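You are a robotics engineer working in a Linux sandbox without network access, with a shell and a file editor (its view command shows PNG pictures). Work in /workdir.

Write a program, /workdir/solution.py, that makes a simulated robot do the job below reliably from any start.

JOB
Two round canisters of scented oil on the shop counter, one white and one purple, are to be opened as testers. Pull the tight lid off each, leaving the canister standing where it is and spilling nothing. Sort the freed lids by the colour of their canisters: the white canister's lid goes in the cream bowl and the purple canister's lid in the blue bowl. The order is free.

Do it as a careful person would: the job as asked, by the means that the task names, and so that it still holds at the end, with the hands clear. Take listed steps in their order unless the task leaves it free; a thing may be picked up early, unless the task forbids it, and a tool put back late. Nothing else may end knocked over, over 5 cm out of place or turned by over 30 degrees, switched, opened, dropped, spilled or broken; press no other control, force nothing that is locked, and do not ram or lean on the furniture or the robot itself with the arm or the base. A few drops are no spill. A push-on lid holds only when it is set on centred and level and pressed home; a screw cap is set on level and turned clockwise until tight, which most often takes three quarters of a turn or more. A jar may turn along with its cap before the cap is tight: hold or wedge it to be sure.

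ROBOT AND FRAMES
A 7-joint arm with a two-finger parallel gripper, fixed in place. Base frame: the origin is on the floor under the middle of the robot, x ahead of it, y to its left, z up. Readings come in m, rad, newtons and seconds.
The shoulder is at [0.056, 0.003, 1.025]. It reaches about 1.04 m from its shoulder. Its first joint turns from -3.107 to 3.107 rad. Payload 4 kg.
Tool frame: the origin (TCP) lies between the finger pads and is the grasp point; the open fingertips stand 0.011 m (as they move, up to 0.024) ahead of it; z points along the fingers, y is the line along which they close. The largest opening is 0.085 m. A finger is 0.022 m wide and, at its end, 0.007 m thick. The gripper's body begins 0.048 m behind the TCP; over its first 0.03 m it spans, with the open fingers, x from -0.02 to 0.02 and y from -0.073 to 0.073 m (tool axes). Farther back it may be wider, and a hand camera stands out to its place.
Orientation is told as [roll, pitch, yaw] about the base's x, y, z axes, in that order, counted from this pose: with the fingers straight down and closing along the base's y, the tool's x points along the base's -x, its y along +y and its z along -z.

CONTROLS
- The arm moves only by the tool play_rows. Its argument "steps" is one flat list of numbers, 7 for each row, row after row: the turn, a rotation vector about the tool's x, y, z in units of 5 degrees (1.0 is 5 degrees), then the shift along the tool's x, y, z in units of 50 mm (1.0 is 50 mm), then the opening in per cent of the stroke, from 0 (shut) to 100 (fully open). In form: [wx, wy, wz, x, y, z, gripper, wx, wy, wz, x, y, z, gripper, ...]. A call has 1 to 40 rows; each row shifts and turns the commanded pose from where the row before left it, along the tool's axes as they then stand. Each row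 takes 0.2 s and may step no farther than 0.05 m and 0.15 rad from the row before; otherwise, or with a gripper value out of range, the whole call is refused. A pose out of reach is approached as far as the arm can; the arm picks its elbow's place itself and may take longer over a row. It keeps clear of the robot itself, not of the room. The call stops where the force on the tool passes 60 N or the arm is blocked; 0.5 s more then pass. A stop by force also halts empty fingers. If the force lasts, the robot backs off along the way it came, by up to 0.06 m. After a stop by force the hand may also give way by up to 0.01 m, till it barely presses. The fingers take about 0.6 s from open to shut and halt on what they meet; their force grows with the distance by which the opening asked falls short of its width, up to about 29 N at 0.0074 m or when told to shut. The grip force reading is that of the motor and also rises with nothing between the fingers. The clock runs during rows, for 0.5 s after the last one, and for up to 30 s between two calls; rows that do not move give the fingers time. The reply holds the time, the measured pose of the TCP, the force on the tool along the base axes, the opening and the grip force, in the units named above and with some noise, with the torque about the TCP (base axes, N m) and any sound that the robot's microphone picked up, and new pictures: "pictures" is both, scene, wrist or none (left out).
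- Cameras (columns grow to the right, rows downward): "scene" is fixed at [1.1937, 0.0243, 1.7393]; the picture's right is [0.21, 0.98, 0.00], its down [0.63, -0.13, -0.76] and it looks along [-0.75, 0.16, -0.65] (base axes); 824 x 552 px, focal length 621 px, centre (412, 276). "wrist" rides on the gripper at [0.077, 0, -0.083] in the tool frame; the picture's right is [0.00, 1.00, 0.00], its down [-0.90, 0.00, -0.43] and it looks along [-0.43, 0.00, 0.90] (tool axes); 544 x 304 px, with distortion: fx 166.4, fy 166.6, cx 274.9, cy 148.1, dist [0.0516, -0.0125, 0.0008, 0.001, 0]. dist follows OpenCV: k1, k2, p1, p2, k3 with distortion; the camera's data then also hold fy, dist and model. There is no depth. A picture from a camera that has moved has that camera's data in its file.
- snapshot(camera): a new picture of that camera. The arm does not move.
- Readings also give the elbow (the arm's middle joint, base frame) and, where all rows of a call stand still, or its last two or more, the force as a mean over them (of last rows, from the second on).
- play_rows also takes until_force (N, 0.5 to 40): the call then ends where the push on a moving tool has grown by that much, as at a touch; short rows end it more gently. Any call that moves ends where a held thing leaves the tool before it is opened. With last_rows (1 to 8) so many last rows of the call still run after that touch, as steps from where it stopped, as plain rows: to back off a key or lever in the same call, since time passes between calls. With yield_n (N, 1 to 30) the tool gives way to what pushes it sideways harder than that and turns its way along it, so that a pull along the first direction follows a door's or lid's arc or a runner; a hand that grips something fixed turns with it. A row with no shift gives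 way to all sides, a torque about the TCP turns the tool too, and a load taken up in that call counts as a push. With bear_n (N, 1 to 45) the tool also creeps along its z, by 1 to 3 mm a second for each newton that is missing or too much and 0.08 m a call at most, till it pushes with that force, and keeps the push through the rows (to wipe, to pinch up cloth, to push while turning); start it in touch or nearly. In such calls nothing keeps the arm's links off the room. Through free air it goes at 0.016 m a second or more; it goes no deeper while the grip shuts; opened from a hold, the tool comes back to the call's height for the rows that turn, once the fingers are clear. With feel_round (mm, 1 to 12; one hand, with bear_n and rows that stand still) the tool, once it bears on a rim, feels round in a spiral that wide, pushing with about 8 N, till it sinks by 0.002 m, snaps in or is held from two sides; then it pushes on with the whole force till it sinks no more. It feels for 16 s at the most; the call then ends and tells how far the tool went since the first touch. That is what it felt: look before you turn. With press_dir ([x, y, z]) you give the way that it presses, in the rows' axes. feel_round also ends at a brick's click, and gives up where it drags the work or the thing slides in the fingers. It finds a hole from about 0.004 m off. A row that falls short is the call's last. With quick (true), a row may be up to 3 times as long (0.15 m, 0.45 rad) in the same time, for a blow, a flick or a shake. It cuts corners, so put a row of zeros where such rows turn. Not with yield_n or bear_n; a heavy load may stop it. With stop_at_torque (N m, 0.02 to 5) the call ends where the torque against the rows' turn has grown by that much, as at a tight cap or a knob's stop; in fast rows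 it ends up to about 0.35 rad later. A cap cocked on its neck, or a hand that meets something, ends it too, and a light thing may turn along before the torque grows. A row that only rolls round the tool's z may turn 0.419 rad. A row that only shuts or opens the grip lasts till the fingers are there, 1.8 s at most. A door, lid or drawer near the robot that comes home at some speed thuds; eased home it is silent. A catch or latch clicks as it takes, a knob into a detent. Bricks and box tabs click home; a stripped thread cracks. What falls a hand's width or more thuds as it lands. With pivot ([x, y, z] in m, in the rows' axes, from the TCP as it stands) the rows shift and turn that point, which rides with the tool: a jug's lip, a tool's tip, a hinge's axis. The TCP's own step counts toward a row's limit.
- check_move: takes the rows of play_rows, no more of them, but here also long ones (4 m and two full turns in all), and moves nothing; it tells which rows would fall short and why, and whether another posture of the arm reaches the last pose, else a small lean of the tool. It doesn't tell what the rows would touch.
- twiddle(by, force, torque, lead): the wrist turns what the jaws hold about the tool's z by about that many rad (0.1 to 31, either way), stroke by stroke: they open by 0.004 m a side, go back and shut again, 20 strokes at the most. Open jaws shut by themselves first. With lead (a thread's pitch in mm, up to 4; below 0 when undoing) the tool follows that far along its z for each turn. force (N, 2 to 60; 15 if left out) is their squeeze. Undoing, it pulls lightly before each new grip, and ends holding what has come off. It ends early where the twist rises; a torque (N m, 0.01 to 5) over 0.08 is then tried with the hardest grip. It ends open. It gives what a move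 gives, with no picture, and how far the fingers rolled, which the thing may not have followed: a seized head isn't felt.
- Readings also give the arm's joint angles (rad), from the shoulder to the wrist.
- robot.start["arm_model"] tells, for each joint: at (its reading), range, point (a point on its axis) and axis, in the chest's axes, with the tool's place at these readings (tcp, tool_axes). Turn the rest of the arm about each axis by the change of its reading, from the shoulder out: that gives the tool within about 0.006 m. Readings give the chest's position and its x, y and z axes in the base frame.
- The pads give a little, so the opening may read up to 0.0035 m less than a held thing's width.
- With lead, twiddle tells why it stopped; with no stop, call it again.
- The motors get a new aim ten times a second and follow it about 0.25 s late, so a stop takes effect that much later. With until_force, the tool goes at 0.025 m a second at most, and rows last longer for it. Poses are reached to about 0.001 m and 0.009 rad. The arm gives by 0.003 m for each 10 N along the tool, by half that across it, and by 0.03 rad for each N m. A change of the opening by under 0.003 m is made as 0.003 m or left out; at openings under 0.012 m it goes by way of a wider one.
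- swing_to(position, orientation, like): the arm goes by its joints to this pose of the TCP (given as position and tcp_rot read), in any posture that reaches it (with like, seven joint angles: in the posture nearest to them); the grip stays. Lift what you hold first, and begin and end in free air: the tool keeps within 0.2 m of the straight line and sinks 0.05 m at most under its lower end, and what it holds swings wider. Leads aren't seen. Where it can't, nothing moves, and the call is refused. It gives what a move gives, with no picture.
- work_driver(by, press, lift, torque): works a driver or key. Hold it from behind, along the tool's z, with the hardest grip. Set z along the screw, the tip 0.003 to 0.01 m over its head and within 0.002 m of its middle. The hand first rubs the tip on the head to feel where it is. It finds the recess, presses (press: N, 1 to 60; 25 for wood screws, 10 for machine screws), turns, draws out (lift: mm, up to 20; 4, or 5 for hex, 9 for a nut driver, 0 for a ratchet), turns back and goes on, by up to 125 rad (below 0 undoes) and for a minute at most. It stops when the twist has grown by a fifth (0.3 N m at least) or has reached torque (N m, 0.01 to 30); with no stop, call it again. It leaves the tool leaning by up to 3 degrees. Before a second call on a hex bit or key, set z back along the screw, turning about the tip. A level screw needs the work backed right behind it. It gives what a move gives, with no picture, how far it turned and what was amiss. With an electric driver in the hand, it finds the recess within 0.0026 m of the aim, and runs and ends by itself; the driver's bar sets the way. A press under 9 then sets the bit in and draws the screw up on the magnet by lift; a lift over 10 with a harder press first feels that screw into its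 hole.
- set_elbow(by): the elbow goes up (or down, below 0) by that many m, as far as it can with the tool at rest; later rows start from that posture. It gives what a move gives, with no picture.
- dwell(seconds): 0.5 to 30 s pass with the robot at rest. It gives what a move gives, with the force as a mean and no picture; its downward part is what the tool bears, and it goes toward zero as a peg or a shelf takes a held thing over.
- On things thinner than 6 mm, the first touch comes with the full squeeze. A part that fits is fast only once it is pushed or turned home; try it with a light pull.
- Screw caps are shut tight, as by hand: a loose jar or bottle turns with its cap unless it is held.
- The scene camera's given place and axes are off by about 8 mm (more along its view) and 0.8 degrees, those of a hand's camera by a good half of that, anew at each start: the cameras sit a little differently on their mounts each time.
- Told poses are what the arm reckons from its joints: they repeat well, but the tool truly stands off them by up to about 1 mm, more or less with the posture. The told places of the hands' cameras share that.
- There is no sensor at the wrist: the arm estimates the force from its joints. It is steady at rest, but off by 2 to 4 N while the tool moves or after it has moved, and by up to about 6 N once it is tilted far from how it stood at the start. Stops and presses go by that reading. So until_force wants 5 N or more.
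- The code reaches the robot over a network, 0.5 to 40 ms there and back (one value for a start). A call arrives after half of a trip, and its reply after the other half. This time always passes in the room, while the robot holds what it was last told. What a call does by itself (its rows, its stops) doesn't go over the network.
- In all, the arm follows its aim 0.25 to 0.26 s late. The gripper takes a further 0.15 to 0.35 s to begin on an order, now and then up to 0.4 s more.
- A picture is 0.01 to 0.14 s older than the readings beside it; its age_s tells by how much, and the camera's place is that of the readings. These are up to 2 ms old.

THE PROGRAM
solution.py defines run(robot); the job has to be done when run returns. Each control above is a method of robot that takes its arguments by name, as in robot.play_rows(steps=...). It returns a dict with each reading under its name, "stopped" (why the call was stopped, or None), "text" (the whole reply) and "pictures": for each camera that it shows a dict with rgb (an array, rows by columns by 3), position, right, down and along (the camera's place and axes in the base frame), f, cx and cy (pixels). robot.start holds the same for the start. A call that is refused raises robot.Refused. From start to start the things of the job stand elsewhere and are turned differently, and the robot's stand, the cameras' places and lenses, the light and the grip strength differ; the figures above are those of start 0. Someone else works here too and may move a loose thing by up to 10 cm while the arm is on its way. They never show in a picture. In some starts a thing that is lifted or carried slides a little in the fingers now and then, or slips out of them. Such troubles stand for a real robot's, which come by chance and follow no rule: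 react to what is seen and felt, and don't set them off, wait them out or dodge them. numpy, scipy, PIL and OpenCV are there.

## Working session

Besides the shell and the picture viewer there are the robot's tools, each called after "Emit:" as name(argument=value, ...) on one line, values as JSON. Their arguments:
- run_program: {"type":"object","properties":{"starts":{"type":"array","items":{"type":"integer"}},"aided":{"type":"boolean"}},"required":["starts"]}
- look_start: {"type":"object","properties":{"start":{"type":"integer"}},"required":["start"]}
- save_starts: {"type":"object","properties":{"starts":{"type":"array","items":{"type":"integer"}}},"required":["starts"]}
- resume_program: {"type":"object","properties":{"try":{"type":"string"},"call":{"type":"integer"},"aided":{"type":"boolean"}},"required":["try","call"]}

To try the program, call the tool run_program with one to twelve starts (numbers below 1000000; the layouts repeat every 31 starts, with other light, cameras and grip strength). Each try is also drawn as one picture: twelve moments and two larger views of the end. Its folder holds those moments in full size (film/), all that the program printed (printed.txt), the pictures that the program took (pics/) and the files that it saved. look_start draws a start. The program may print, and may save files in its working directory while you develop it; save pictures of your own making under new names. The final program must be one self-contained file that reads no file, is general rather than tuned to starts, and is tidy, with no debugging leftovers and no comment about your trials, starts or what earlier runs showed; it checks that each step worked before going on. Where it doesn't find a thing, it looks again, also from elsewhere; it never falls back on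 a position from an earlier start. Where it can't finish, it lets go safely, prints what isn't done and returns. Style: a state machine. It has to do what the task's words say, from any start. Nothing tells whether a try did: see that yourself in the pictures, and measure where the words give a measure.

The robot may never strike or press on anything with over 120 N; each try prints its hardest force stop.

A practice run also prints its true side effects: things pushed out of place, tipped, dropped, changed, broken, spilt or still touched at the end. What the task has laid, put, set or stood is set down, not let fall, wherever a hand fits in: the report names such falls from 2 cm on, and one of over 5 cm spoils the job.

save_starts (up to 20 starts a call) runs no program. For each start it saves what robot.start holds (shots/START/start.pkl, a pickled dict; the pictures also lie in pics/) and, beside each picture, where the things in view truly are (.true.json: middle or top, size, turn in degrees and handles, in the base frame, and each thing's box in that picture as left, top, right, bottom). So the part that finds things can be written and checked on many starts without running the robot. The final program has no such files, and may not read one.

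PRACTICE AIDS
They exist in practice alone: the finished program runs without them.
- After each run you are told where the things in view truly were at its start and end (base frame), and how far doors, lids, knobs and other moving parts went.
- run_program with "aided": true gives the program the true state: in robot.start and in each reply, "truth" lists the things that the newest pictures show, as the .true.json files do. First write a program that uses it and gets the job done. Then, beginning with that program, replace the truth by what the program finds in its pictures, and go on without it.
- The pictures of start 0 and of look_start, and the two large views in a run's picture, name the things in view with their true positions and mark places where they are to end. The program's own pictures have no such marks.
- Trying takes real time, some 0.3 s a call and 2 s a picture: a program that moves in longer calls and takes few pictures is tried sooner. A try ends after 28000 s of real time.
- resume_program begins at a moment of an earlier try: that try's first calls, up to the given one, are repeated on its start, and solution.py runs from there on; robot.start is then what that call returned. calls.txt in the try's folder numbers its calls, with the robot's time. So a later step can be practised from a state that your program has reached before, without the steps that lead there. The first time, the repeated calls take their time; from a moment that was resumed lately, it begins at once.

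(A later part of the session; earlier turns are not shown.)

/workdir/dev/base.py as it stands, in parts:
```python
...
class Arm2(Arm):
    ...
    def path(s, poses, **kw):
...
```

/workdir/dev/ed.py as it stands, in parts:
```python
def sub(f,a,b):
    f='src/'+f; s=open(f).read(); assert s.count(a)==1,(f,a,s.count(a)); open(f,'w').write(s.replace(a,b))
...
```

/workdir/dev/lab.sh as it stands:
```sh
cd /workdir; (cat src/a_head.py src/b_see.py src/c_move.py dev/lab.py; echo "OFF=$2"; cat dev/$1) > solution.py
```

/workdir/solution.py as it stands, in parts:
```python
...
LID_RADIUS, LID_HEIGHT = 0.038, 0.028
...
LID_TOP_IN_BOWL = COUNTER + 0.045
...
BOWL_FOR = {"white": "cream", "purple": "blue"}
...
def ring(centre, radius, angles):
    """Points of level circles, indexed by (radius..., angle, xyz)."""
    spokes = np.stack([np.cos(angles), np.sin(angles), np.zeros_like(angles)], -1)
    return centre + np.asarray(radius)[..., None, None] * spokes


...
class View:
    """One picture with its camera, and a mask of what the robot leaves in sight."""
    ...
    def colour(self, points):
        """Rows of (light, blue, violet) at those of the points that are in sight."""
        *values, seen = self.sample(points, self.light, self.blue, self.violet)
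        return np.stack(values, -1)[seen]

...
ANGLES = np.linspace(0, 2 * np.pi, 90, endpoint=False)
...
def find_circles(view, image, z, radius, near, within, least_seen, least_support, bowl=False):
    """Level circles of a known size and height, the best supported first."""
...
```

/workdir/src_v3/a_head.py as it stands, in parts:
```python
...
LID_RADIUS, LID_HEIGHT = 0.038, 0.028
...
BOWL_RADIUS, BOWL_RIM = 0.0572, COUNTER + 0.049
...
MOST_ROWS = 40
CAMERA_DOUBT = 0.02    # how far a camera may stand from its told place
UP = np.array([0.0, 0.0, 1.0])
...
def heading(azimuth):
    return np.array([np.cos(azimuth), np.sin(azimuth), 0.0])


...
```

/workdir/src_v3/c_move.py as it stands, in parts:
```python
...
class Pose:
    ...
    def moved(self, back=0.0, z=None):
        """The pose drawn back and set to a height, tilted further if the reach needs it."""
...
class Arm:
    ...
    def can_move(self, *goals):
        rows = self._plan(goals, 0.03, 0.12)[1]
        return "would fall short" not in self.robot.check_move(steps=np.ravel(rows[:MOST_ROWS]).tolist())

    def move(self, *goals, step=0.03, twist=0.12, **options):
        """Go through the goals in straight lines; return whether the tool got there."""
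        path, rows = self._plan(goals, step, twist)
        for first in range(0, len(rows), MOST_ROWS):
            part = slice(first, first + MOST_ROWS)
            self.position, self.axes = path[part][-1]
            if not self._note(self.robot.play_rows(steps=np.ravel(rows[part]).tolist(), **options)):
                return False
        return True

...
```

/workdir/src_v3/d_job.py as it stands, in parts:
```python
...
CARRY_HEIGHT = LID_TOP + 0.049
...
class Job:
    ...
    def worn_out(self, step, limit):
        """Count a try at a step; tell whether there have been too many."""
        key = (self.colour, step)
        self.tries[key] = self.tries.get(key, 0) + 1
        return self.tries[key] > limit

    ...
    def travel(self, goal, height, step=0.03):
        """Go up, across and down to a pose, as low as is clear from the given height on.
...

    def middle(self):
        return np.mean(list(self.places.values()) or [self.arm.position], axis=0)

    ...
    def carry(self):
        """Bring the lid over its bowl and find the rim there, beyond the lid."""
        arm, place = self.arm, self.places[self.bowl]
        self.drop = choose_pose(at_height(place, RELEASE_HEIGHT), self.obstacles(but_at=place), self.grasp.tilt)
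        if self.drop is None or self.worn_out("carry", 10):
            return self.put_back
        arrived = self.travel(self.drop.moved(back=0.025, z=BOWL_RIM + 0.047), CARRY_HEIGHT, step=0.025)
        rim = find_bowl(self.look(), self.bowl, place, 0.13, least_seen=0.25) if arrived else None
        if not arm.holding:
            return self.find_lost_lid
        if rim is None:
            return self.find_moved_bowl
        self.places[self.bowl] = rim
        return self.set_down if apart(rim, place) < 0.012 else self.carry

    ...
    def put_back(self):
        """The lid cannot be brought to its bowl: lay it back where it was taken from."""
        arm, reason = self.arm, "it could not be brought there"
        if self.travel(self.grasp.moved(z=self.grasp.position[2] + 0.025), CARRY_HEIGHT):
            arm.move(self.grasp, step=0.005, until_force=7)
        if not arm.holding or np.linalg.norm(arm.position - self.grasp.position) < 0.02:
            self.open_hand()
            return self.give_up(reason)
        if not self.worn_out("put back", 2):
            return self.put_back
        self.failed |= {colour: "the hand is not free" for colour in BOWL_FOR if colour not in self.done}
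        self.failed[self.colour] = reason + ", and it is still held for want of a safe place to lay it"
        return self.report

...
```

Emit:
run_program(starts=[5006,5117,5232,5349,5468,5573,5681,5790,5804,5925])

```text
start 5006: the program ran to its end; ended at 103 s after 67 calls; force stops 0; side effects: none; picture: runs/036_start5006/film.png
truly, at the start (base frame, m): lidded canister middle [0.441, 0.175, 1.128], turned -2.0 degrees; canister lid middle [0.441, 0.175, 1.173], turned -2.0 degrees; mixing bowl middle [0.596, 0.378, 1.104], turned 170.0 degrees; lidded canister middle [0.486, 0.025, 1.128], turned 139.0 degrees; canister lid middle [0.486, 0.025, 1.173], turned 139.0 degrees; mixing bowl middle [0.621, 0.127, 1.104], turned -99.0 degrees; marker pen middle [0.43, -0.152, 1.151], turned -90.0 degrees; pen pot middle [0.43, -0.166, 1.129], turned -100.0 degrees; marker pen middle [0.43, -0.178, 1.151], turned -90.0 degrees; marker cap middle [0.429, -0.152, 1.206], turned -90.0 degrees; marker cap middle [0.429, -0.178, 1.206], turned -90.0 degrees; marker pen middle [0.53, -0.137, 1.151], turned -90.0 degrees; pen pot middle [0.53, -0.151, 1.135], turned -100.0 degrees; marker pen middle [0.53, -0.163, 1.151], turned -90.0 degrees; marker cap middle [0.529, -0.137, 1.206], turned -90.0 degrees; pen pot middle [0.44, -0.254, 1.129], turned -100.0 degrees
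truly, at the end (base frame, m): lidded canister middle [0.441, 0.177, 1.128], turned -3.0 degrees; canister lid middle [0.596, 0.377, 1.107], turned 12.0 degrees; mixing bowl middle [0.596, 0.378, 1.104], turned 170.0 degrees; lidded canister middle [0.487, 0.025, 1.128], turned 140.0 degrees; canister lid middle [0.623, 0.127, 1.108], turned 144.0 degrees; mixing bowl middle [0.621, 0.127, 1.104], turned -99.0 degrees; marker cap middle [0.429, -0.152, 1.206], turned -90.0 degrees; marker cap middle [0.529, -0.137, 1.206], turned -90.0 degrees; marker cap middle [0.429, -0.178, 1.206], turned -90.0 degrees; marker cap middle [0.529, -0.163, 1.206], turned -90.0 degrees; marker pen middle [0.43, -0.152, 1.151], turned -90.0 degrees; marker pen middle [0.53, -0.137, 1.151], turned -90.0 degrees; marker cap middle [0.475, -0.239, 1.27], turned -90.0 degrees; marker pen middle [0.43, -0.178, 1.151], turned -90.0 degrees; pen pot middle [0.43, -0.166, 1.129], turned -100.0 degrees; small glass middle [0.48, 0.402, 1.119], turned -90.0 degrees
Both canisters are open and each lid lies in its bowl.

start 5117: the program ran to its end; ended at 111 s after 69 calls; force stops 0; side effects: none; picture: runs/036_start5117/film.png
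truly, at the start (base frame, m): lidded canister middle [0.878, 0.157, 1.128], turned -114.0 degrees; canister lid middle [0.878, 0.157, 1.173], turned -114.0 degrees; mixing bowl middle [0.796, -0.109, 1.104], turned -27.0 degrees; lidded canister middle [0.706, 0.24, 1.128], turned -105.0 degrees; canister lid middle [0.706, 0.24, 1.173], turned -105.0 degrees; mixing bowl middle [0.62, 0.011, 1.104], turned -114.0 degrees; pen pot middle [0.599, 0.278, 1.135], turned 125.0 degrees; marker pen middle [0.59, 0.286, 1.151], turned 135.0 degrees; marker cap middle [0.609, 0.269, 1.206], turned 135.0 degrees; marker cap middle [0.591, 0.287, 1.206], turned 135.0 degrees; marker pen middle [0.669, 0.349, 1.151], turned 135.0 degrees; marker pen middle [0.584, 0.387, 1.183], turned 135.0 degrees; pen pot middle [0.659, 0.359, 1.129], turned 125.0 degrees; marker pen middle [0.651, 0.368, 1.151], turned 135.0 degrees; marker cap middle [0.669, 0.35, 1.206], turned 135.0 degrees; marker cap middle [0.651, 0.368, 1.206], turned 135.0 degrees
truly, at the end (base frame, m): lidded canister middle [0.877, 0.158, 1.128], turned -115.0 degrees; canister lid middle [0.795, -0.108, 1.107], turned -132.0 degrees; mixing bowl middle [0.796, -0.109, 1.104], turned -27.0 degrees; lidded canister middle [0.706, 0.244, 1.128], turned -103.0 degrees; canister lid middle [0.621, 0.011, 1.108], turned -122.0 degrees; mixing bowl middle [0.62, 0.011, 1.104], turned -114.0 degrees; marker cap middle [0.609, 0.269, 1.206], turned 135.0 degrees; marker cap middle [0.591, 0.287, 1.206], turned 135.0 degrees; marker pen middle [0.609, 0.268, 1.151], turned 135.0 degrees; marker pen middle [0.59, 0.286, 1.151], turned 135.0 degrees; marker cap middle [0.576, 0.378, 1.27], turned 135.0 degrees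; pen pot middle [0.599, 0.278, 1.135], turned 125.0 degrees; marker cap middle [0.669, 0.35, 1.206], turned 135.0 degrees; marker cap middle [0.651, 0.368, 1.206], turned 135.0 degrees; marker pen middle [0.584, 0.387, 1.183], turned 135.0 degrees; marker pen middle [0.669, 0.349, 1.151], turned 135.0 degrees
Both canisters are open and each lid lies in its bowl.

start 5232: the program ran to its end; ended at 147 s after 98 calls; force stops 0; side effects: canister b/cap is still touched; picture: runs/036_start5232/film.png
truly, at the start (base frame, m): lidded canister middle [0.847, 0.066, 1.128], turned 121.0 degrees; canister lid middle [0.847, 0.066, 1.173], turned 121.0 degrees; mixing bowl middle [0.795, -0.117, 1.104], turned 154.0 degrees; lidded canister middle [0.75, 0.236, 1.128], turned 40.0 degrees; canister lid middle [0.75, 0.236, 1.173], turned 40.0 degrees; mixing bowl middle [0.655, -0.035, 1.104], turned 44.0 degrees; marker pen middle [0.576, 0.231, 1.151], turned 135.0 degrees; pen pot middle [0.584, 0.222, 1.135], turned 125.0 degrees; marker cap middle [0.576, 0.231, 1.206], turned 135.0 degrees; marker cap middle [0.595, 0.213, 1.206], turned 135.0 degrees; marker pen middle [0.569, 0.331, 1.183], turned 135.0 degrees; marker cap middle [0.561, 0.322, 1.27], turned 135.0 degrees; pen pot middle [0.576, 0.358, 1.129], turned 125.0 degrees; pen pot middle [0.644, 0.303, 1.129], turned 125.0 degrees; marker pen middle [0.636, 0.312, 1.151], turned 135.0 degrees; marker pen middle [0.654, 0.293, 1.151], turned 135.0 degrees
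truly, at the end (base frame, m): lidded canister middle [0.847, 0.066, 1.128], turned 121.0 degrees; canister lid middle [0.847, 0.066, 1.173], turned 121.0 degrees; mixing bowl middle [0.795, -0.117, 1.104], turned 154.0 degrees; lidded canister middle [0.748, 0.236, 1.128], turned 41.0 degrees; canister lid middle [0.75, 0.232, 1.191], turned 32.0 degrees; mixing bowl middle [0.655, -0.035, 1.104], turned 44.0 degrees; marker cap middle [0.655, 0.294, 1.206], turned 135.0 degrees; marker pen middle [0.654, 0.293, 1.151], turned 135.0 degrees; marker cap middle [0.636, 0.312, 1.206], turned 135.0 degrees; pen pot middle [0.644, 0.303, 1.129], turned 125.0 degrees; marker cap middle [0.595, 0.213, 1.206], turned 135.0 degrees; marker cap middle [0.576, 0.231, 1.206], turned 135.0 degrees; marker pen middle [0.594, 0.212, 1.151], turned 135.0 degrees; pen pot middle [0.584, 0.222, 1.135], turned 125.0 degrees; marker pen middle [0.576, 0.231, 1.151], turned 135.0 degrees; marker pen middle [0.569, 0.331, 1.183], turned 135.0 degrees
Not done: the white canister's lid is not in the cream bowl (the hand is not free).
Not done: the purple canister's lid is not in the blue bowl (it could not be brought there, and it is still held for want of a safe place to lay it).

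start 5349: the program ran to its end; ended at 104 s after 67 calls; force stops 0; side effects: none; picture: runs/036_start5349/film.png
truly, at the start (base frame, m): lidded canister middle [0.766, 0.196, 1.128], turned -7.0 degrees; canister lid middle [0.766, 0.196, 1.173], turned -7.0 degrees; mixing bowl middle [0.803, -0.043, 1.104], turned -46.0 degrees; lidded canister middle [0.619, 0.211, 1.128], turned 144.0 degrees; canister lid middle [0.619, 0.211, 1.173], turned 144.0 degrees; mixing bowl middle [0.569, 0.053, 1.104], turned 155.0 degrees; pen pot middle [0.509, 0.297, 1.135], turned 125.0 degrees; marker cap middle [0.52, 0.288, 1.206], turned 135.0 degrees; marker cap middle [0.501, 0.306, 1.206], turned 135.0 degrees; marker pen middle [0.58, 0.368, 1.151], turned 135.0 degrees; pen pot middle [0.57, 0.378, 1.129], turned 125.0 degrees; marker cap middle [0.58, 0.368, 1.206], turned 135.0 degrees; marker pen middle [0.561, 0.386, 1.151], turned 135.0 degrees; marker cap middle [0.562, 0.387, 1.206], turned 135.0 degrees; marker pen middle [0.494, 0.406, 1.183], turned 135.0 degrees; marker cap middle [0.486, 0.397, 1.27], turned 135.0 degrees
truly, at the end (base frame, m): lidded canister middle [0.766, 0.198, 1.128], turned -7.0 degrees; canister lid middle [0.802, -0.043, 1.108], turned -27.0 degrees; mixing bowl middle [0.803, -0.043, 1.104], turned -46.0 degrees; lidded canister middle [0.62, 0.213, 1.128], turned 145.0 degrees; canister lid middle [0.569, 0.053, 1.107], turned 155.0 degrees; mixing bowl middle [0.569, 0.053, 1.104], turned 155.0 degrees; marker cap middle [0.52, 0.288, 1.206], turned 135.0 degrees; marker cap middle [0.501, 0.306, 1.206], turned 135.0 degrees; marker pen middle [0.519, 0.287, 1.151], turned 135.0 degrees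; marker pen middle [0.501, 0.305, 1.151], turned 135.0 degrees; marker cap middle [0.486, 0.397, 1.27], turned 135.0 degrees; pen pot middle [0.509, 0.297, 1.135], turned 125.0 degrees; marker cap middle [0.58, 0.368, 1.206], turned 135.0 degrees; marker cap middle [0.562, 0.387, 1.206], turned 135.0 degrees; marker pen middle [0.494, 0.406, 1.183], turned 135.0 degrees; marker pen middle [0.58, 0.368, 1.151], turned 135.0 degrees
Both canisters are open and each lid lies in its bowl.

start 5468: the program ran to its end; ended at 113 s after 69 calls; force stops 0; side effects: none; picture: runs/036_start5468/film.png
truly, at the start (base frame, m): lidded canister middle [0.775, 0.083, 1.128], turned 130.0 degrees; canister lid middle [0.775, 0.083, 1.173], turned 130.0 degrees; mixing bowl middle [0.578, -0.07, 1.104], turned 90.0 degrees; lidded canister middle [0.757, 0.272, 1.128], turned -134.0 degrees; canister lid middle [0.757, 0.272, 1.173], turned -134.0 degrees; mixing bowl middle [0.537, 0.257, 1.104], turned 136.0 degrees; kraft gift box middle [0.55, -0.2, 1.135], turned 90.0 degrees; small glass middle [0.72, -0.116, 1.119], turned 90.0 degrees; marker cap middle [0.671, 0.423, 1.206], turned 90.0 degrees; pen pot middle [0.67, 0.437, 1.135], turned 80.0 degrees; kraft gift box middle [0.55, -0.3, 1.135], turned 90.0 degrees; marker pen middle [0.67, 0.449, 1.151], turned 90.0 degrees; marker cap middle [0.671, 0.449, 1.206], turned 90.0 degrees; marker pen middle [0.77, 0.438, 1.151], turned 90.0 degrees
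truly, at the end (base frame, m): lidded canister middle [0.775, 0.082, 1.128], turned 127.0 degrees; canister lid middle [0.578, -0.071, 1.107], turned 121.0 degrees; mixing bowl middle [0.578, -0.07, 1.104], turned 90.0 degrees; lidded canister middle [0.76, 0.27, 1.128], turned -136.0 degrees; canister lid middle [0.537, 0.257, 1.107], turned -125.0 degrees; mixing bowl middle [0.537, 0.257, 1.104], turned 136.0 degrees; kraft gift box middle [0.55, -0.2, 1.135], turned 90.0 degrees; small glass middle [0.72, -0.116, 1.119], turned 90.0 degrees
Both canisters are open and each lid lies in its bowl.

start 5573: the program ran to its end; ended at 106 s after 67 calls; force stops 0; side effects: none; picture: runs/036_start5573/film.png
truly, at the start (base frame, m): lidded canister middle [0.847, 0.066, 1.128], turned 121.0 degrees; canister lid middle [0.847, 0.066, 1.173], turned 121.0 degrees; mixing bowl middle [0.795, -0.117, 1.104], turned 154.0 degrees; lidded canister middle [0.75, 0.236, 1.128], turned 40.0 degrees; canister lid middle [0.75, 0.236, 1.173], turned 40.0 degrees; mixing bowl middle [0.655, -0.035, 1.104], turned 44.0 degrees; marker pen middle [0.576, 0.231, 1.151], turned 135.0 degrees; pen pot middle [0.584, 0.222, 1.135], turned 125.0 degrees; marker pen middle [0.594, 0.212, 1.151], turned 135.0 degrees; marker cap middle [0.576, 0.231, 1.206], turned 135.0 degrees; marker cap middle [0.595, 0.213, 1.206], turned 135.0 degrees; marker cap middle [0.561, 0.322, 1.27], turned 135.0 degrees; pen pot middle [0.576, 0.358, 1.129], turned 125.0 degrees; pen pot middle [0.644, 0.303, 1.129], turned 125.0 degrees; marker pen middle [0.654, 0.293, 1.151], turned 135.0 degrees; marker cap middle [0.636, 0.312, 1.206], turned 135.0 degrees
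truly, at the end (base frame, m): lidded canister middle [0.847, 0.069, 1.128], turned 122.0 degrees; canister lid middle [0.794, -0.117, 1.107], turned 106.0 degrees; mixing bowl middle [0.795, -0.117, 1.104], turned 155.0 degrees; lidded canister middle [0.748, 0.237, 1.128], turned 41.0 degrees; canister lid middle [0.655, -0.034, 1.107], turned -31.0 degrees; mixing bowl middle [0.655, -0.035, 1.104], turned 44.0 degrees; marker cap middle [0.595, 0.213, 1.206], turned 135.0 degrees; marker cap middle [0.576, 0.231, 1.206], turned 135.0 degrees; marker pen middle [0.594, 0.212, 1.151], turned 135.0 degrees; marker cap middle [0.561, 0.322, 1.27], turned 135.0 degrees; marker pen middle [0.576, 0.231, 1.151], turned 135.0 degrees; pen pot middle [0.584, 0.222, 1.135], turned 125.0 degrees; marker cap middle [0.655, 0.294, 1.206], turned 135.0 degrees; marker cap middle [0.636, 0.312, 1.206], turned 135.0 degrees; marker pen middle [0.569, 0.331, 1.183], turned 135.0 degrees; marker cap middle [0.568, 0.367, 1.206], turned 135.0 degrees
Both canisters are open and each lid lies in its bowl.

start 5681: the program ran to its end; ended at 113 s after 69 calls; force stops 0; side effects: none; picture: runs/036_start5681/film.png
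truly, at the start (base frame, m): lidded canister middle [0.452, 0.165, 1.128], turned -107.0 degrees; canister lid middle [0.452, 0.165, 1.173], turned -107.0 degrees; mixing bowl middle [0.578, 0.341, 1.104], turned -45.0 degrees; lidded canister middle [0.67, 0.036, 1.128], turned -55.0 degrees; canister lid middle [0.67, 0.036, 1.173], turned -55.0 degrees; mixing bowl middle [0.727, 0.277, 1.104], turned -166.0 degrees; marker pen middle [0.762, -0.083, 1.151], turned -45.0 degrees; pen pot middle [0.772, -0.093, 1.129], turned -55.0 degrees; marker cap middle [0.762, -0.084, 1.206], turned -45.0 degrees; marker cap middle [0.78, -0.102, 1.206], turned -45.0 degrees; pen pot middle [0.841, -0.148, 1.129], turned -55.0 degrees; pen pot middle [0.832, -0.012, 1.135], turned -55.0 degrees; marker cap middle [0.822, -0.003, 1.206], turned -45.0 degrees; marker pen middle [0.847, -0.121, 1.183], turned -45.0 degrees; marker pen middle [0.849, -0.156, 1.151], turned -45.0 degrees; marker cap middle [0.849, -0.157, 1.206], turned -45.0 degrees
truly, at the end (base frame, m): lidded canister middle [0.453, 0.165, 1.128], turned -107.0 degrees; canister lid middle [0.58, 0.341, 1.107], turned -97.0 degrees; mixing bowl middle [0.578, 0.341, 1.104], turned -45.0 degrees; lidded canister middle [0.67, 0.038, 1.128], turned -55.0 degrees; canister lid middle [0.726, 0.277, 1.107], turned -36.0 degrees; mixing bowl middle [0.727, 0.277, 1.104], turned -166.0 degrees; small glass middle [0.405, 0.344, 1.119], turned -45.0 degrees
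Both canisters are open and each lid lies in its bowl.

start 5790: the program ran to its end; ended at 185 s after 121 calls; force stops 0; side effects: none; picture: runs/036_start5790/film.png
truly, at the start (base frame, m): lidded canister middle [0.847, 0.066, 1.128], turned 121.0 degrees; canister lid middle [0.847, 0.066, 1.173], turned 121.0 degrees; mixing bowl middle [0.795, -0.117, 1.104], turned 154.0 degrees; lidded canister middle [0.75, 0.236, 1.128], turned 40.0 degrees; canister lid middle [0.75, 0.236, 1.173], turned 40.0 degrees; mixing bowl middle [0.655, -0.035, 1.104], turned 44.0 degrees; pen pot middle [0.584, 0.222, 1.135], turned 125.0 degrees; marker cap middle [0.576, 0.231, 1.206], turned 135.0 degrees; marker cap middle [0.595, 0.213, 1.206], turned 135.0 degrees; marker pen middle [0.569, 0.331, 1.183], turned 135.0 degrees; marker cap middle [0.561, 0.322, 1.27], turned 135.0 degrees; pen pot middle [0.576, 0.358, 1.129], turned 125.0 degrees; pen pot middle [0.644, 0.303, 1.129], turned 125.0 degrees; marker pen middle [0.636, 0.312, 1.151], turned 135.0 degrees; marker pen middle [0.654, 0.293, 1.151], turned 135.0 degrees; marker pen middle [0.567, 0.366, 1.151], turned 135.0 degrees
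truly, at the end (base frame, m): lidded canister middle [0.848, 0.067, 1.128], turned 119.0 degrees; canister lid middle [0.794, -0.118, 1.107], turned 101.0 degrees; mixing bowl middle [0.795, -0.117, 1.104], turned 154.0 degrees; lidded canister middle [0.749, 0.235, 1.128], turned 40.0 degrees; canister lid middle [0.749, 0.235, 1.174], turned 40.0 degrees; mixing bowl middle [0.655, -0.035, 1.104], turned 44.0 degrees; marker cap middle [0.595, 0.213, 1.206], turned 135.0 degrees; marker cap middle [0.576, 0.231, 1.206], turned 135.0 degrees; marker pen middle [0.594, 0.212, 1.151], turned 135.0 degrees; marker cap middle [0.561, 0.322, 1.27], turned 135.0 degrees; marker pen middle [0.576, 0.231, 1.151], turned 135.0 degrees; pen pot middle [0.584, 0.222, 1.135], turned 125.0 degrees; marker cap middle [0.655, 0.294, 1.206], turned 135.0 degrees; marker cap middle [0.636, 0.312, 1.206], turned 135.0 degrees; marker pen middle [0.569, 0.331, 1.183], turned 135.0 degrees; marker pen middle [0.654, 0.293, 1.151], turned 135.0 degrees
Not done: the purple canister's lid is not in the blue bowl (it could not be brought there).

start 5804: the program ran to its end; ended at 123 s after 80 calls; force stops 0; side effects: none; picture: runs/036_start5804/film.png
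truly, at the start (base frame, m): lidded canister middle [0.376, 0.658, 1.128], turned -169.0 degrees; canister lid middle [0.376, 0.658, 1.173], turned -169.0 degrees; mixing bowl middle [0.5, 0.404, 1.104], turned 180.0 degrees; lidded canister middle [0.193, 0.611, 1.128], turned 5.0 degrees; canister lid middle [0.193, 0.611, 1.173], turned 5.0 degrees; mixing bowl middle [0.359, 0.369, 1.104], turned 87.0 degrees
truly, at the end (base frame, m): lidded canister middle [0.375, 0.659, 1.128], turned -171.0 degrees; canister lid middle [0.503, 0.401, 1.108], turned 172.0 degrees; mixing bowl middle [0.5, 0.404, 1.104], turned -180.0 degrees; lidded canister middle [0.192, 0.613, 1.128], turned 4.0 degrees; canister lid middle [0.359, 0.369, 1.107], turned -12.0 degrees; mixing bowl middle [0.359, 0.369, 1.104], turned 87.0 degrees; marker cap middle [0.085, 0.475, 1.206], turned -180.0 degrees; marker cap middle [0.059, 0.475, 1.206], turned -180.0 degrees; marker pen middle [0.085, 0.474, 1.151], turned -180.0 degrees; marker pen middle [0.059, 0.474, 1.151], turned -180.0 degrees; pen pot middle [0.071, 0.474, 1.135], turned 170.0 degrees; marker cap middle [-0.017, 0.529, 1.27], turned 180.0 degrees; marker cap middle [0.07, 0.575, 1.206], turned -180.0 degrees; marker cap middle [0.044, 0.575, 1.206], turned -180.0 degrees; marker pen middle [0.07, 0.574, 1.151], turned -180.0 degrees; marker pen middle [-0.018, 0.54, 1.183], turned 180.0 degrees
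Both canisters are open and each lid lies in its bowl.

start 5925: the program ran to its end; ended at 106 s after 67 calls; force stops 0; side effects: none; picture: runs/036_start5925/film.png
truly, at the start (base frame, m): lidded canister middle [0.499, 0.154, 1.128], turned -30.0 degrees; canister lid middle [0.499, 0.154, 1.173], turned -30.0 degrees; mixing bowl middle [0.583, 0.342, 1.104], turned -145.0 degrees; lidded canister middle [0.66, -0.034, 1.128], turned 95.0 degrees; canister lid middle [0.66, -0.034, 1.173], turned 95.0 degrees; mixing bowl middle [0.762, 0.186, 1.104], turned -153.0 degrees; marker pen middle [0.793, -0.115, 1.151], turned -45.0 degrees; marker cap middle [0.793, -0.115, 1.206], turned -45.0 degrees; pen pot middle [0.803, -0.124, 1.129], turned -55.0 degrees; marker cap middle [0.811, -0.133, 1.206], turned -45.0 degrees; pen pot middle [0.873, -0.18, 1.129], turned -55.0 degrees; pen pot middle [0.863, -0.043, 1.135], turned -55.0 degrees; marker cap middle [0.853, -0.034, 1.206], turned -45.0 degrees; marker pen middle [0.879, -0.153, 1.183], turned -45.0 degrees; marker cap middle [0.871, -0.052, 1.206], turned -45.0 degrees; marker cap middle [0.881, -0.189, 1.206], turned -45.0 degrees
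truly, at the end (base frame, m): lidded canister middle [0.5, 0.155, 1.128], turned -32.0 degrees; canister lid middle [0.582, 0.343, 1.107], turned -21.0 degrees; mixing bowl middle [0.583, 0.342, 1.104], turned -145.0 degrees; lidded canister middle [0.662, -0.033, 1.128], turned 96.0 degrees; canister lid middle [0.763, 0.186, 1.108], turned 114.0 degrees; mixing bowl middle [0.762, 0.186, 1.104], turned -153.0 degrees; small glass middle [0.436, 0.313, 1.119], turned -45.0 degrees
Both canisters are open and each lid lies in its bowl.
```

```bash
cd /workdir; ls runs/036_start5232 runs/036_start5232/pics | grep -v json | tr '\n' ' '; echo; sed -n 28,98p runs/036_start5232/calls.txt | sed 's/play_rows/p/;s/check_move/C/;s/ s / /' | tr '\n' ';'; cat runs/036_start5232/pics/$(ls runs/036_start5232/pics | grep 'wrist.json' | tail -1) | head -c 700
```

```text
runs/036_start5232: calls.txt film film.png pics printed.txt solution.py  runs/036_start5232/pics: 000_scene.png 000_wrist.png 006_scene.png 006_wrist.png 010_wrist.png 012_wrist.png 015_wrist.png 017_wrist.png 021_wrist.png 023_wrist.png 026_wrist.png 032_scene.png 034_scene.png 039_wrist.png 042_scene.png 042_wrist.png 045_wrist.png 049_scene.png 049_wrist.png 052_wrist.png 056_scene.png 056_wrist.png 059_wrist.png 063_scene.png 063_wrist.png 066_wrist.png 070_scene.png 070_wrist.png 073_wrist.png 077_scene.png 077_wrist.png 080_wrist.png 084_scene.png 084_wrist.png 087_wrist.png 091_scene.png 091_wrist.png 094_wrist.png 098_scene.png 098_wrist.png 101_wrist.png 105_scene.png 105_wrist.png 
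28 48.9 p;29 50.3 p;30 50.4 C;31 54.8 p;32 55.5 p;33 55.6 C;34 58.5 p;35 59.2 p;36 60.2 C;37 63.2 p;38 64.0 p;39 64.0 C;40 66.9 p;41 67.6 p;42 68.5 C;43 71.8 p;44 72.5 p;45 72.6 C;46 75.5 p;47 76.2 p;48 77.2 C;49 80.1 p;50 80.8 p;51 80.9 C;52 83.8 p;53 84.5 p;54 85.4 C;55 88.3 p;56 89.0 p;57 89.1 C;58 92.0 p;59 92.7 p;60 93.6 C;61 97.4 p;62 98.1 p;63 98.2 C;64 101.9 p;65 102.6 p;66 103.4 C;67 106.7 p;68 107.4 p;69 107.5 C;70 110.4 p;71 111.1 p;72 111.8 C;73 114.6 p;74 115.3 p;75 115.4 C;76 118.4 p;77 119.1 p;78 120.0 C;79 122.9 p;80 123.8 p;81 123.9 C;82 126.8 p;83 127.5 p;84 128.5 C;85 131.6 p;86 132.3 p;87 132.3 C;88 135.3 p;89 136.0 p;90 136.8 C;91 140.5 p;92 141.7 p;93 141.7 C;94 143.5 p;95 144.6 p;96 144.6 C;97 145.7 p;98 146.9 p;{"position": [0.6805, -0.0352, 1.358], "right": [-0.0652, -0.9979, -0.0007], "down": [-0.9857, 0.0642, 0.1556], "along": [-0.1552, 0.0109, -0.9878], "f": 166.4, "cx": 274.9, "cy": 148.1, "fy": 166.6, "dist": [0.0516, -0.0125, 0.0008, 0.001, 0], "model": "radial", "age_s": 0.03}
```

View /workdir/runs/036_start5232/film.png

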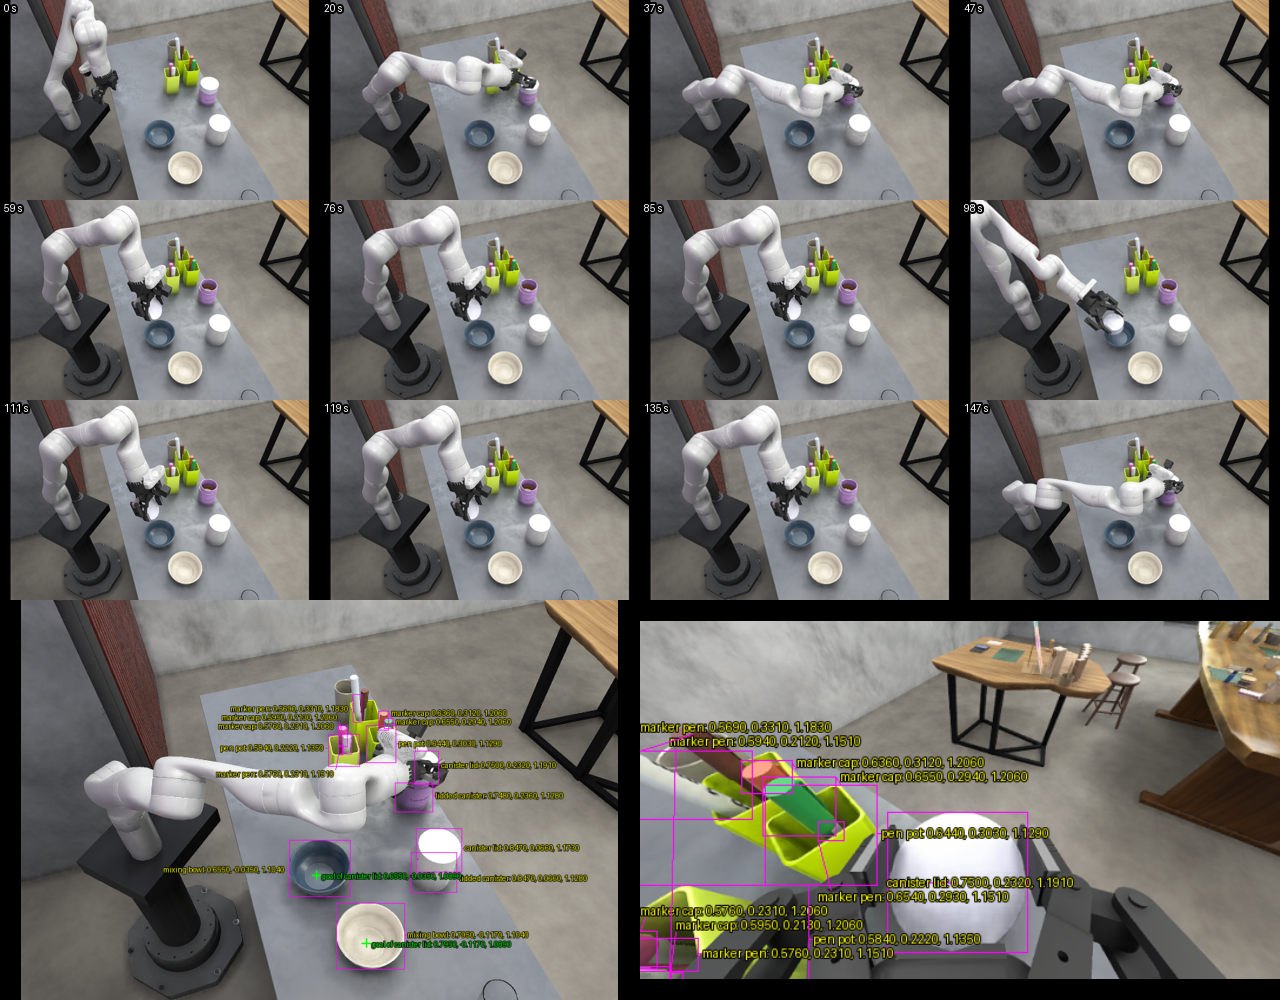

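```bash
cd /workdir && ls runs/036_start5790/pics | grep 'wrist.png' | tr '\n' ' ' | sed 's/_wrist.png//g'; echo; ls runs/036_start5804/pics | grep 'png' | tr '\n' ' ' | sed 's/.png//g'; python3 - <<'E'
import cv2,numpy as np,json,glob
fs=['runs/036_start5232/pics/039_wrist','runs/036_start5232/pics/042_wrist']
w=sorted(glob.glob('runs/036_start5790/pics/*wrist.png')); fs+=[w[9][:-4],w[10][:-4]]
ims=[]
for f in fs:
    j=json.load(open(f+'.json')); print('\n',f,j['position'],j['along'])
    ims.append(cv2.putText(cv2.imread(f+'.png'),f[9:],(5,15),0,.5,(0,0,255),1))
cv2.imwrite('pics/z.png',np.vstack([np.hstack(ims[:2]),np.hstack(ims[2:])]))
E
```

```text
000 006 010 012 015 017 021 023 026 039 042 045 049 052 056 059 063 066 070 073 077 080 084 087 091 094 098 101 105 113 115 118 130 133 137 141 
000_scene 000_wrist 007_scene 007_wrist 013_wrist 015_wrist 018_wrist 020_wrist 023_wrist 026_wrist 028_wrist 035_scene 037_scene 042_wrist 045_wrist 049_scene 049_wrist 054_wrist 056_wrist 059_wrist 065_scene 067_scene 072_wrist 075_wrist 079_scene 079_wrist 084_scene 084_wrist 089_scene 089_wrist 092_wrist 096_scene 096_wrist 
 runs/036_start5232/pics/039_wrist [0.5967, -0.0271, 1.282] [0.5948, -0.0341, -0.8032]

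 runs/036_start5232/pics/042_wrist [0.6811, -0.0316, 1.3587] [-0.1341, 0.0089, -0.9909]

 runs/036_start5790/pics/039_wrist [0.597, -0.026, 1.2783] [0.6047, -0.03, -0.7959]

 runs/036_start5790/pics/042_wrist [0.6814, -0.0353, 1.3634] [-0.1337, 0.0057, -0.991]
```

View /workdir/pics/z.png

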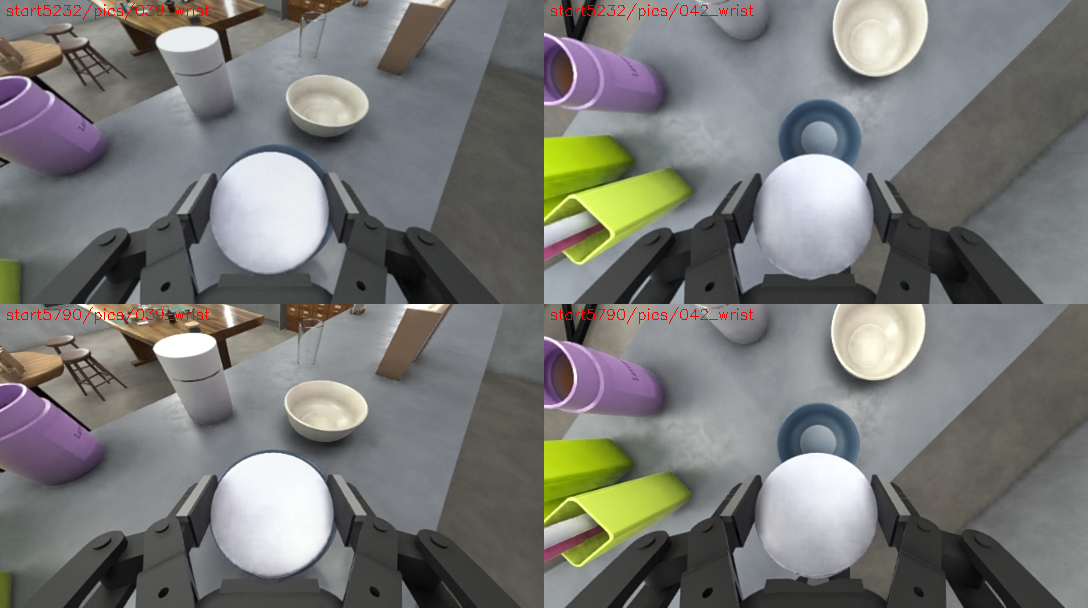

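```bash
cd /workdir && python3 - <<'E'
import sys; sys.path.insert(0,'dev')
from ed import *
sub('a_head.py','CAMERA_DOUBT =','HAND_CAMERA = np.array([0.077, 0.0, -0.083])    # in the tool frame\nCAMERA_DOUBT =')
sub('d_job.py','''        arrived = self.travel(self.drop.moved(back=0.025, z=BOWL_RIM + 0.047), CARRY_HEIGHT, step=0.025)
''','''        arrived = self.travel(self.bowl_lookout(), CARRY_HEIGHT, step=0.025)
''')
sub('d_job.py','''        if rim is None:
            return self.find_moved_bowl
''','''        if rim is None:     # a bowl that has twice been found again from elsewhere is only hidden by the lid
            return self.set_down if arrived and self.worn_out("rim", 2) else self.find_moved_bowl
''')
sub('d_job.py','''    def middle(self):''','''    def bowl_lookout(self):
        """A pose over the bowl, drawn back so far that the held lid leaves the far rim in sight."""
        height, camera = 0.047, self.drop.axes @ HAND_CAMERA
        overhang = -camera @ heading(self.drop.azimuth) * height / camera[2]
        return self.drop.moved(back=0.025 + 1.3 * max(overhang, 0), z=BOWL_RIM + height)

    def middle(self):''')
sub('d_job.py','np.linalg.norm(arm.position - self.grasp.position) < 0.02:','np.linalg.norm(arm.position - self.grasp.position) < LID_HEIGHT:')
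E
sh dev/build.sh dev
```

```text
(no output)
```

Emit:
run_program(starts=[5232,5790,5804])

```text
start 5232: the program ran to its end; ended at 107 s after 67 calls; force stops 0; side effects: none; picture: runs/037_start5232/film.png
truly, at the start (base frame, m): lidded canister middle [0.847, 0.066, 1.128], turned 121.0 degrees; canister lid middle [0.847, 0.066, 1.173], turned 121.0 degrees; mixing bowl middle [0.795, -0.117, 1.104], turned 154.0 degrees; lidded canister middle [0.75, 0.236, 1.128], turned 40.0 degrees; canister lid middle [0.75, 0.236, 1.173], turned 40.0 degrees; mixing bowl middle [0.655, -0.035, 1.104], turned 44.0 degrees; marker pen middle [0.576, 0.231, 1.151], turned 135.0 degrees; pen pot middle [0.584, 0.222, 1.135], turned 125.0 degrees; marker cap middle [0.576, 0.231, 1.206], turned 135.0 degrees; marker cap middle [0.595, 0.213, 1.206], turned 135.0 degrees; marker pen middle [0.569, 0.331, 1.183], turned 135.0 degrees; marker cap middle [0.561, 0.322, 1.27], turned 135.0 degrees; pen pot middle [0.576, 0.358, 1.129], turned 125.0 degrees; pen pot middle [0.644, 0.303, 1.129], turned 125.0 degrees; marker pen middle [0.636, 0.312, 1.151], turned 135.0 degrees; marker pen middle [0.654, 0.293, 1.151], turned 135.0 degrees
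truly, at the end (base frame, m): lidded canister middle [0.847, 0.069, 1.128], turned 121.0 degrees; canister lid middle [0.794, -0.115, 1.107], turned 105.0 degrees; mixing bowl middle [0.795, -0.117, 1.104], turned 154.0 degrees; lidded canister middle [0.748, 0.236, 1.128], turned 41.0 degrees; canister lid middle [0.653, -0.033, 1.107], turned -41.0 degrees; mixing bowl middle [0.655, -0.035, 1.104], turned 44.0 degrees; marker cap middle [0.595, 0.213, 1.206], turned 135.0 degrees; marker cap middle [0.576, 0.231, 1.206], turned 135.0 degrees; marker pen middle [0.594, 0.212, 1.151], turned 135.0 degrees; marker cap middle [0.561, 0.322, 1.27], turned 135.0 degrees; marker pen middle [0.576, 0.231, 1.151], turned 135.0 degrees; pen pot middle [0.584, 0.222, 1.135], turned 125.0 degrees; marker cap middle [0.655, 0.294, 1.206], turned 135.0 degrees; marker cap middle [0.636, 0.312, 1.206], turned 135.0 degrees; marker pen middle [0.569, 0.331, 1.183], turned 135.0 degrees; marker cap middle [0.568, 0.367, 1.206], turned 135.0 degrees
Both canisters are open and each lid lies in its bowl.

start 5790: the program ran to its end; ended at 105 s after 67 calls; force stops 0; side effects: none; picture: runs/037_start5790/film.png
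truly, at the start (base frame, m): lidded canister middle [0.847, 0.066, 1.128], turned 121.0 degrees; canister lid middle [0.847, 0.066, 1.173], turned 121.0 degrees; mixing bowl middle [0.795, -0.117, 1.104], turned 154.0 degrees; lidded canister middle [0.75, 0.236, 1.128], turned 40.0 degrees; canister lid middle [0.75, 0.236, 1.173], turned 40.0 degrees; mixing bowl middle [0.655, -0.035, 1.104], turned 44.0 degrees; pen pot middle [0.584, 0.222, 1.135], turned 125.0 degrees; marker cap middle [0.576, 0.231, 1.206], turned 135.0 degrees; marker cap middle [0.595, 0.213, 1.206], turned 135.0 degrees; marker pen middle [0.569, 0.331, 1.183], turned 135.0 degrees; marker cap middle [0.561, 0.322, 1.27], turned 135.0 degrees; pen pot middle [0.576, 0.358, 1.129], turned 125.0 degrees; pen pot middle [0.644, 0.303, 1.129], turned 125.0 degrees; marker pen middle [0.636, 0.312, 1.151], turned 135.0 degrees; marker pen middle [0.654, 0.293, 1.151], turned 135.0 degrees; marker pen middle [0.567, 0.366, 1.151], turned 135.0 degrees
truly, at the end (base frame, m): lidded canister middle [0.847, 0.068, 1.128], turned 121.0 degrees; canister lid middle [0.794, -0.118, 1.107], turned 106.0 degrees; mixing bowl middle [0.795, -0.117, 1.104], turned 155.0 degrees; lidded canister middle [0.747, 0.236, 1.128], turned 41.0 degrees; canister lid middle [0.653, -0.034, 1.107], turned -40.0 degrees; mixing bowl middle [0.655, -0.035, 1.104], turned 44.0 degrees; marker cap middle [0.595, 0.213, 1.206], turned 135.0 degrees; marker cap middle [0.576, 0.231, 1.206], turned 135.0 degrees; marker pen middle [0.594, 0.212, 1.151], turned 135.0 degrees; marker cap middle [0.561, 0.322, 1.27], turned 135.0 degrees; marker pen middle [0.576, 0.231, 1.151], turned 135.0 degrees; pen pot middle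 [0.584, 0.222, 1.135], turned 125.0 degrees; marker cap middle [0.655, 0.294, 1.206], turned 135.0 degrees; marker cap middle [0.636, 0.312, 1.206], turned 135.0 degrees; marker pen middle [0.569, 0.331, 1.183], turned 135.0 degrees; marker cap middle [0.568, 0.367, 1.206], turned 135.0 degrees
Both canisters are open and each lid lies in its bowl.

start 5804: the program ran to its end; ended at 109 s after 69 calls; force stops 0; side effects: none; picture: runs/037_start5804/film.png
truly, at the start (base frame, m): lidded canister middle [0.376, 0.658, 1.128], turned -169.0 degrees; canister lid middle [0.376, 0.658, 1.173], turned -169.0 degrees; mixing bowl middle [0.5, 0.404, 1.104], turned 180.0 degrees; lidded canister middle [0.193, 0.611, 1.128], turned 5.0 degrees; canister lid middle [0.193, 0.611, 1.173], turned 5.0 degrees; mixing bowl middle [0.359, 0.369, 1.104], turned 87.0 degrees
truly, at the end (base frame, m): lidded canister middle [0.374, 0.66, 1.128], turned -169.0 degrees; canister lid middle [0.5, 0.404, 1.108], turned 172.0 degrees; mixing bowl middle [0.5, 0.404, 1.104], turned 180.0 degrees; lidded canister middle [0.192, 0.613, 1.128], turned 4.0 degrees; canister lid middle [0.359, 0.369, 1.107], turned -13.0 degrees; mixing bowl middle [0.359, 0.369, 1.104], turned 87.0 degrees; marker cap middle [0.085, 0.475, 1.206], turned -180.0 degrees; marker cap middle [0.059, 0.475, 1.206], turned -180.0 degrees; marker pen middle [0.085, 0.474, 1.151], turned -180.0 degrees; marker pen middle [0.059, 0.474, 1.151], turned -180.0 degrees; pen pot middle [0.071, 0.474, 1.135], turned 170.0 degrees; marker cap middle [-0.017, 0.529, 1.27], turned 180.0 degrees; marker cap middle [0.07, 0.575, 1.206], turned -180.0 degrees; marker cap middle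 [0.044, 0.575, 1.206], turned -180.0 degrees; marker pen middle [0.07, 0.574, 1.151], turned -180.0 degrees; marker pen middle [-0.018, 0.54, 1.183], turned 180.0 degrees
Both canisters are open and each lid lies in its bowl.
```

```bash
cd /workdir; python3 dev/rep.py 37 37 | cut -c1-260; cat > dev/t_chk.py <<'E'
import sys,pickle,glob; sys.path[:0]=['.','dev']
from solution import *
from multiprocessing import Pool
def feats(v,p):
    cs=find_circles(v,v.light,LID_TOP_IN_BOWL,LID_RADIUS,p,.025,.3,.3)
    if not cs: return (0,0,0,0)
    c=cs[0]; f=np.percentile(v.colour(ring(c.centre,c.radius*np.array([.3,.6,.94]),ANGLES))[:,0],93)
    return (c.support,c.seen,f-v.brightest+.22,f-v.typical-.28)
def one(d):
    out=[]
    for l in pickle.load(open(d+'/log.pkl','rb')):
        if l.get('after'): A=l['after'][-1]
        if l['state'] in('check','park') and l.get('pictures'):
            for b in ([BOWL_FOR[A['colour']]] if l['state']=='check' else ['cream','blue']):
                for cam in('wrist','scene'): out.append((l['state']+' '+b+' '+cam,*feats(View(l,cam,l['off'][cam]),A['places'][b])))
    return out
if __name__=='__main__':
  with Pool(2) as p: R=[x for r in p.map(one,[d for d in sorted(glob.glob('runs/*')) if int(d[5:8]) in (30,31,32,37) and '031_start1038' not in d]) for x in r]
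  for k in sorted({r[0] for r in R}):
    a=np.array([r[1:] for r in R if r[0]==k]); print(k,len(a),*[n+str(np.percentile(a[:,i],[0,10,50]).round(2)) for i,n in enumerate(('sup','seen','bright','typ'))])
E
python3 dev/t_chk.py; python3 - <<'E'
import cv2,numpy as np
cv2.imwrite('pics/z.png',np.hstack([cv2.imread('runs/036_start5804/pics/%03d_wrist.png'%n) for n in (75,79)]))
E
```

```text
== 037_start5232 ~ G(2)@20 P@29 G(2)@43 P@52.
    off[-2.6, 3.4, 0.1] grasp(t62 s60) rel(t62 s0) grasp(t43 s0) rel(t43 s0) | OK
== 037_start5790 ~ G(2)@20 P@29 G(2)@43 P@52.
    off[-5.5, 1.6, 1.8] grasp(t63 s60) rel(t63 s0) grasp(t43 s0) rel(t43 s0) | OK
== 037_start5804 unfold:1 survey:3 choose:5 hover:5[SHORT(row 6, 7, 8, 9, 10, 11 (row 6: the arm would meet the robot's body; shor)] calibrate:9 G(2)@22 P@31 G(2)@45 P@54.
    off[-0.6, 1.0, 3.1] grasp(t22 s-9) rel(t22 s0) grasp(t33 s0) rel(t33 s0) | OK
check blue scene 38 sup[0.36 0.53 0.87] seen[0.33 0.42 0.68] bright[-0.36  0.14  0.21] typ[-0.37  0.19  0.3 ]
check blue wrist 38 sup[1. 1. 1.] seen[0.74 1.   1.  ] bright[0.17 0.19 0.22] typ[0.06 0.17 0.26]
check cream scene 38 sup[0.   0.48 0.93] seen[0.   0.34 0.56] bright[-0.35  0.14  0.22] typ[-0.34  0.17  0.29]
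check cream wrist 38 sup[1. 1. 1.] seen[1. 1. 1.] bright[0.18 0.21 0.22] typ[0.1  0.16 0.25]
park blue scene 38 sup[0.58 0.66 0.95] seen[0.88 1.   1.  ] bright[0.19 0.21 0.22] typ[0.13 0.21 0.31]
park blue wrist 38 sup[0.88 0.97 1.  ] seen[1. 1. 1.] bright[0.21 0.21 0.22] typ[0.17 0.29 0.36]
park cream scene 38 sup[0.63 0.8  0.98] seen[1. 1. 1.] bright[0.2  0.22 0.22] typ[0.13 0.21 0.31]
park cream wrist 38 sup[0.81 0.89 0.98] seen[1. 1. 1.] bright[0.2  0.21 0.22] typ[0.17 0.29 0.36]
```

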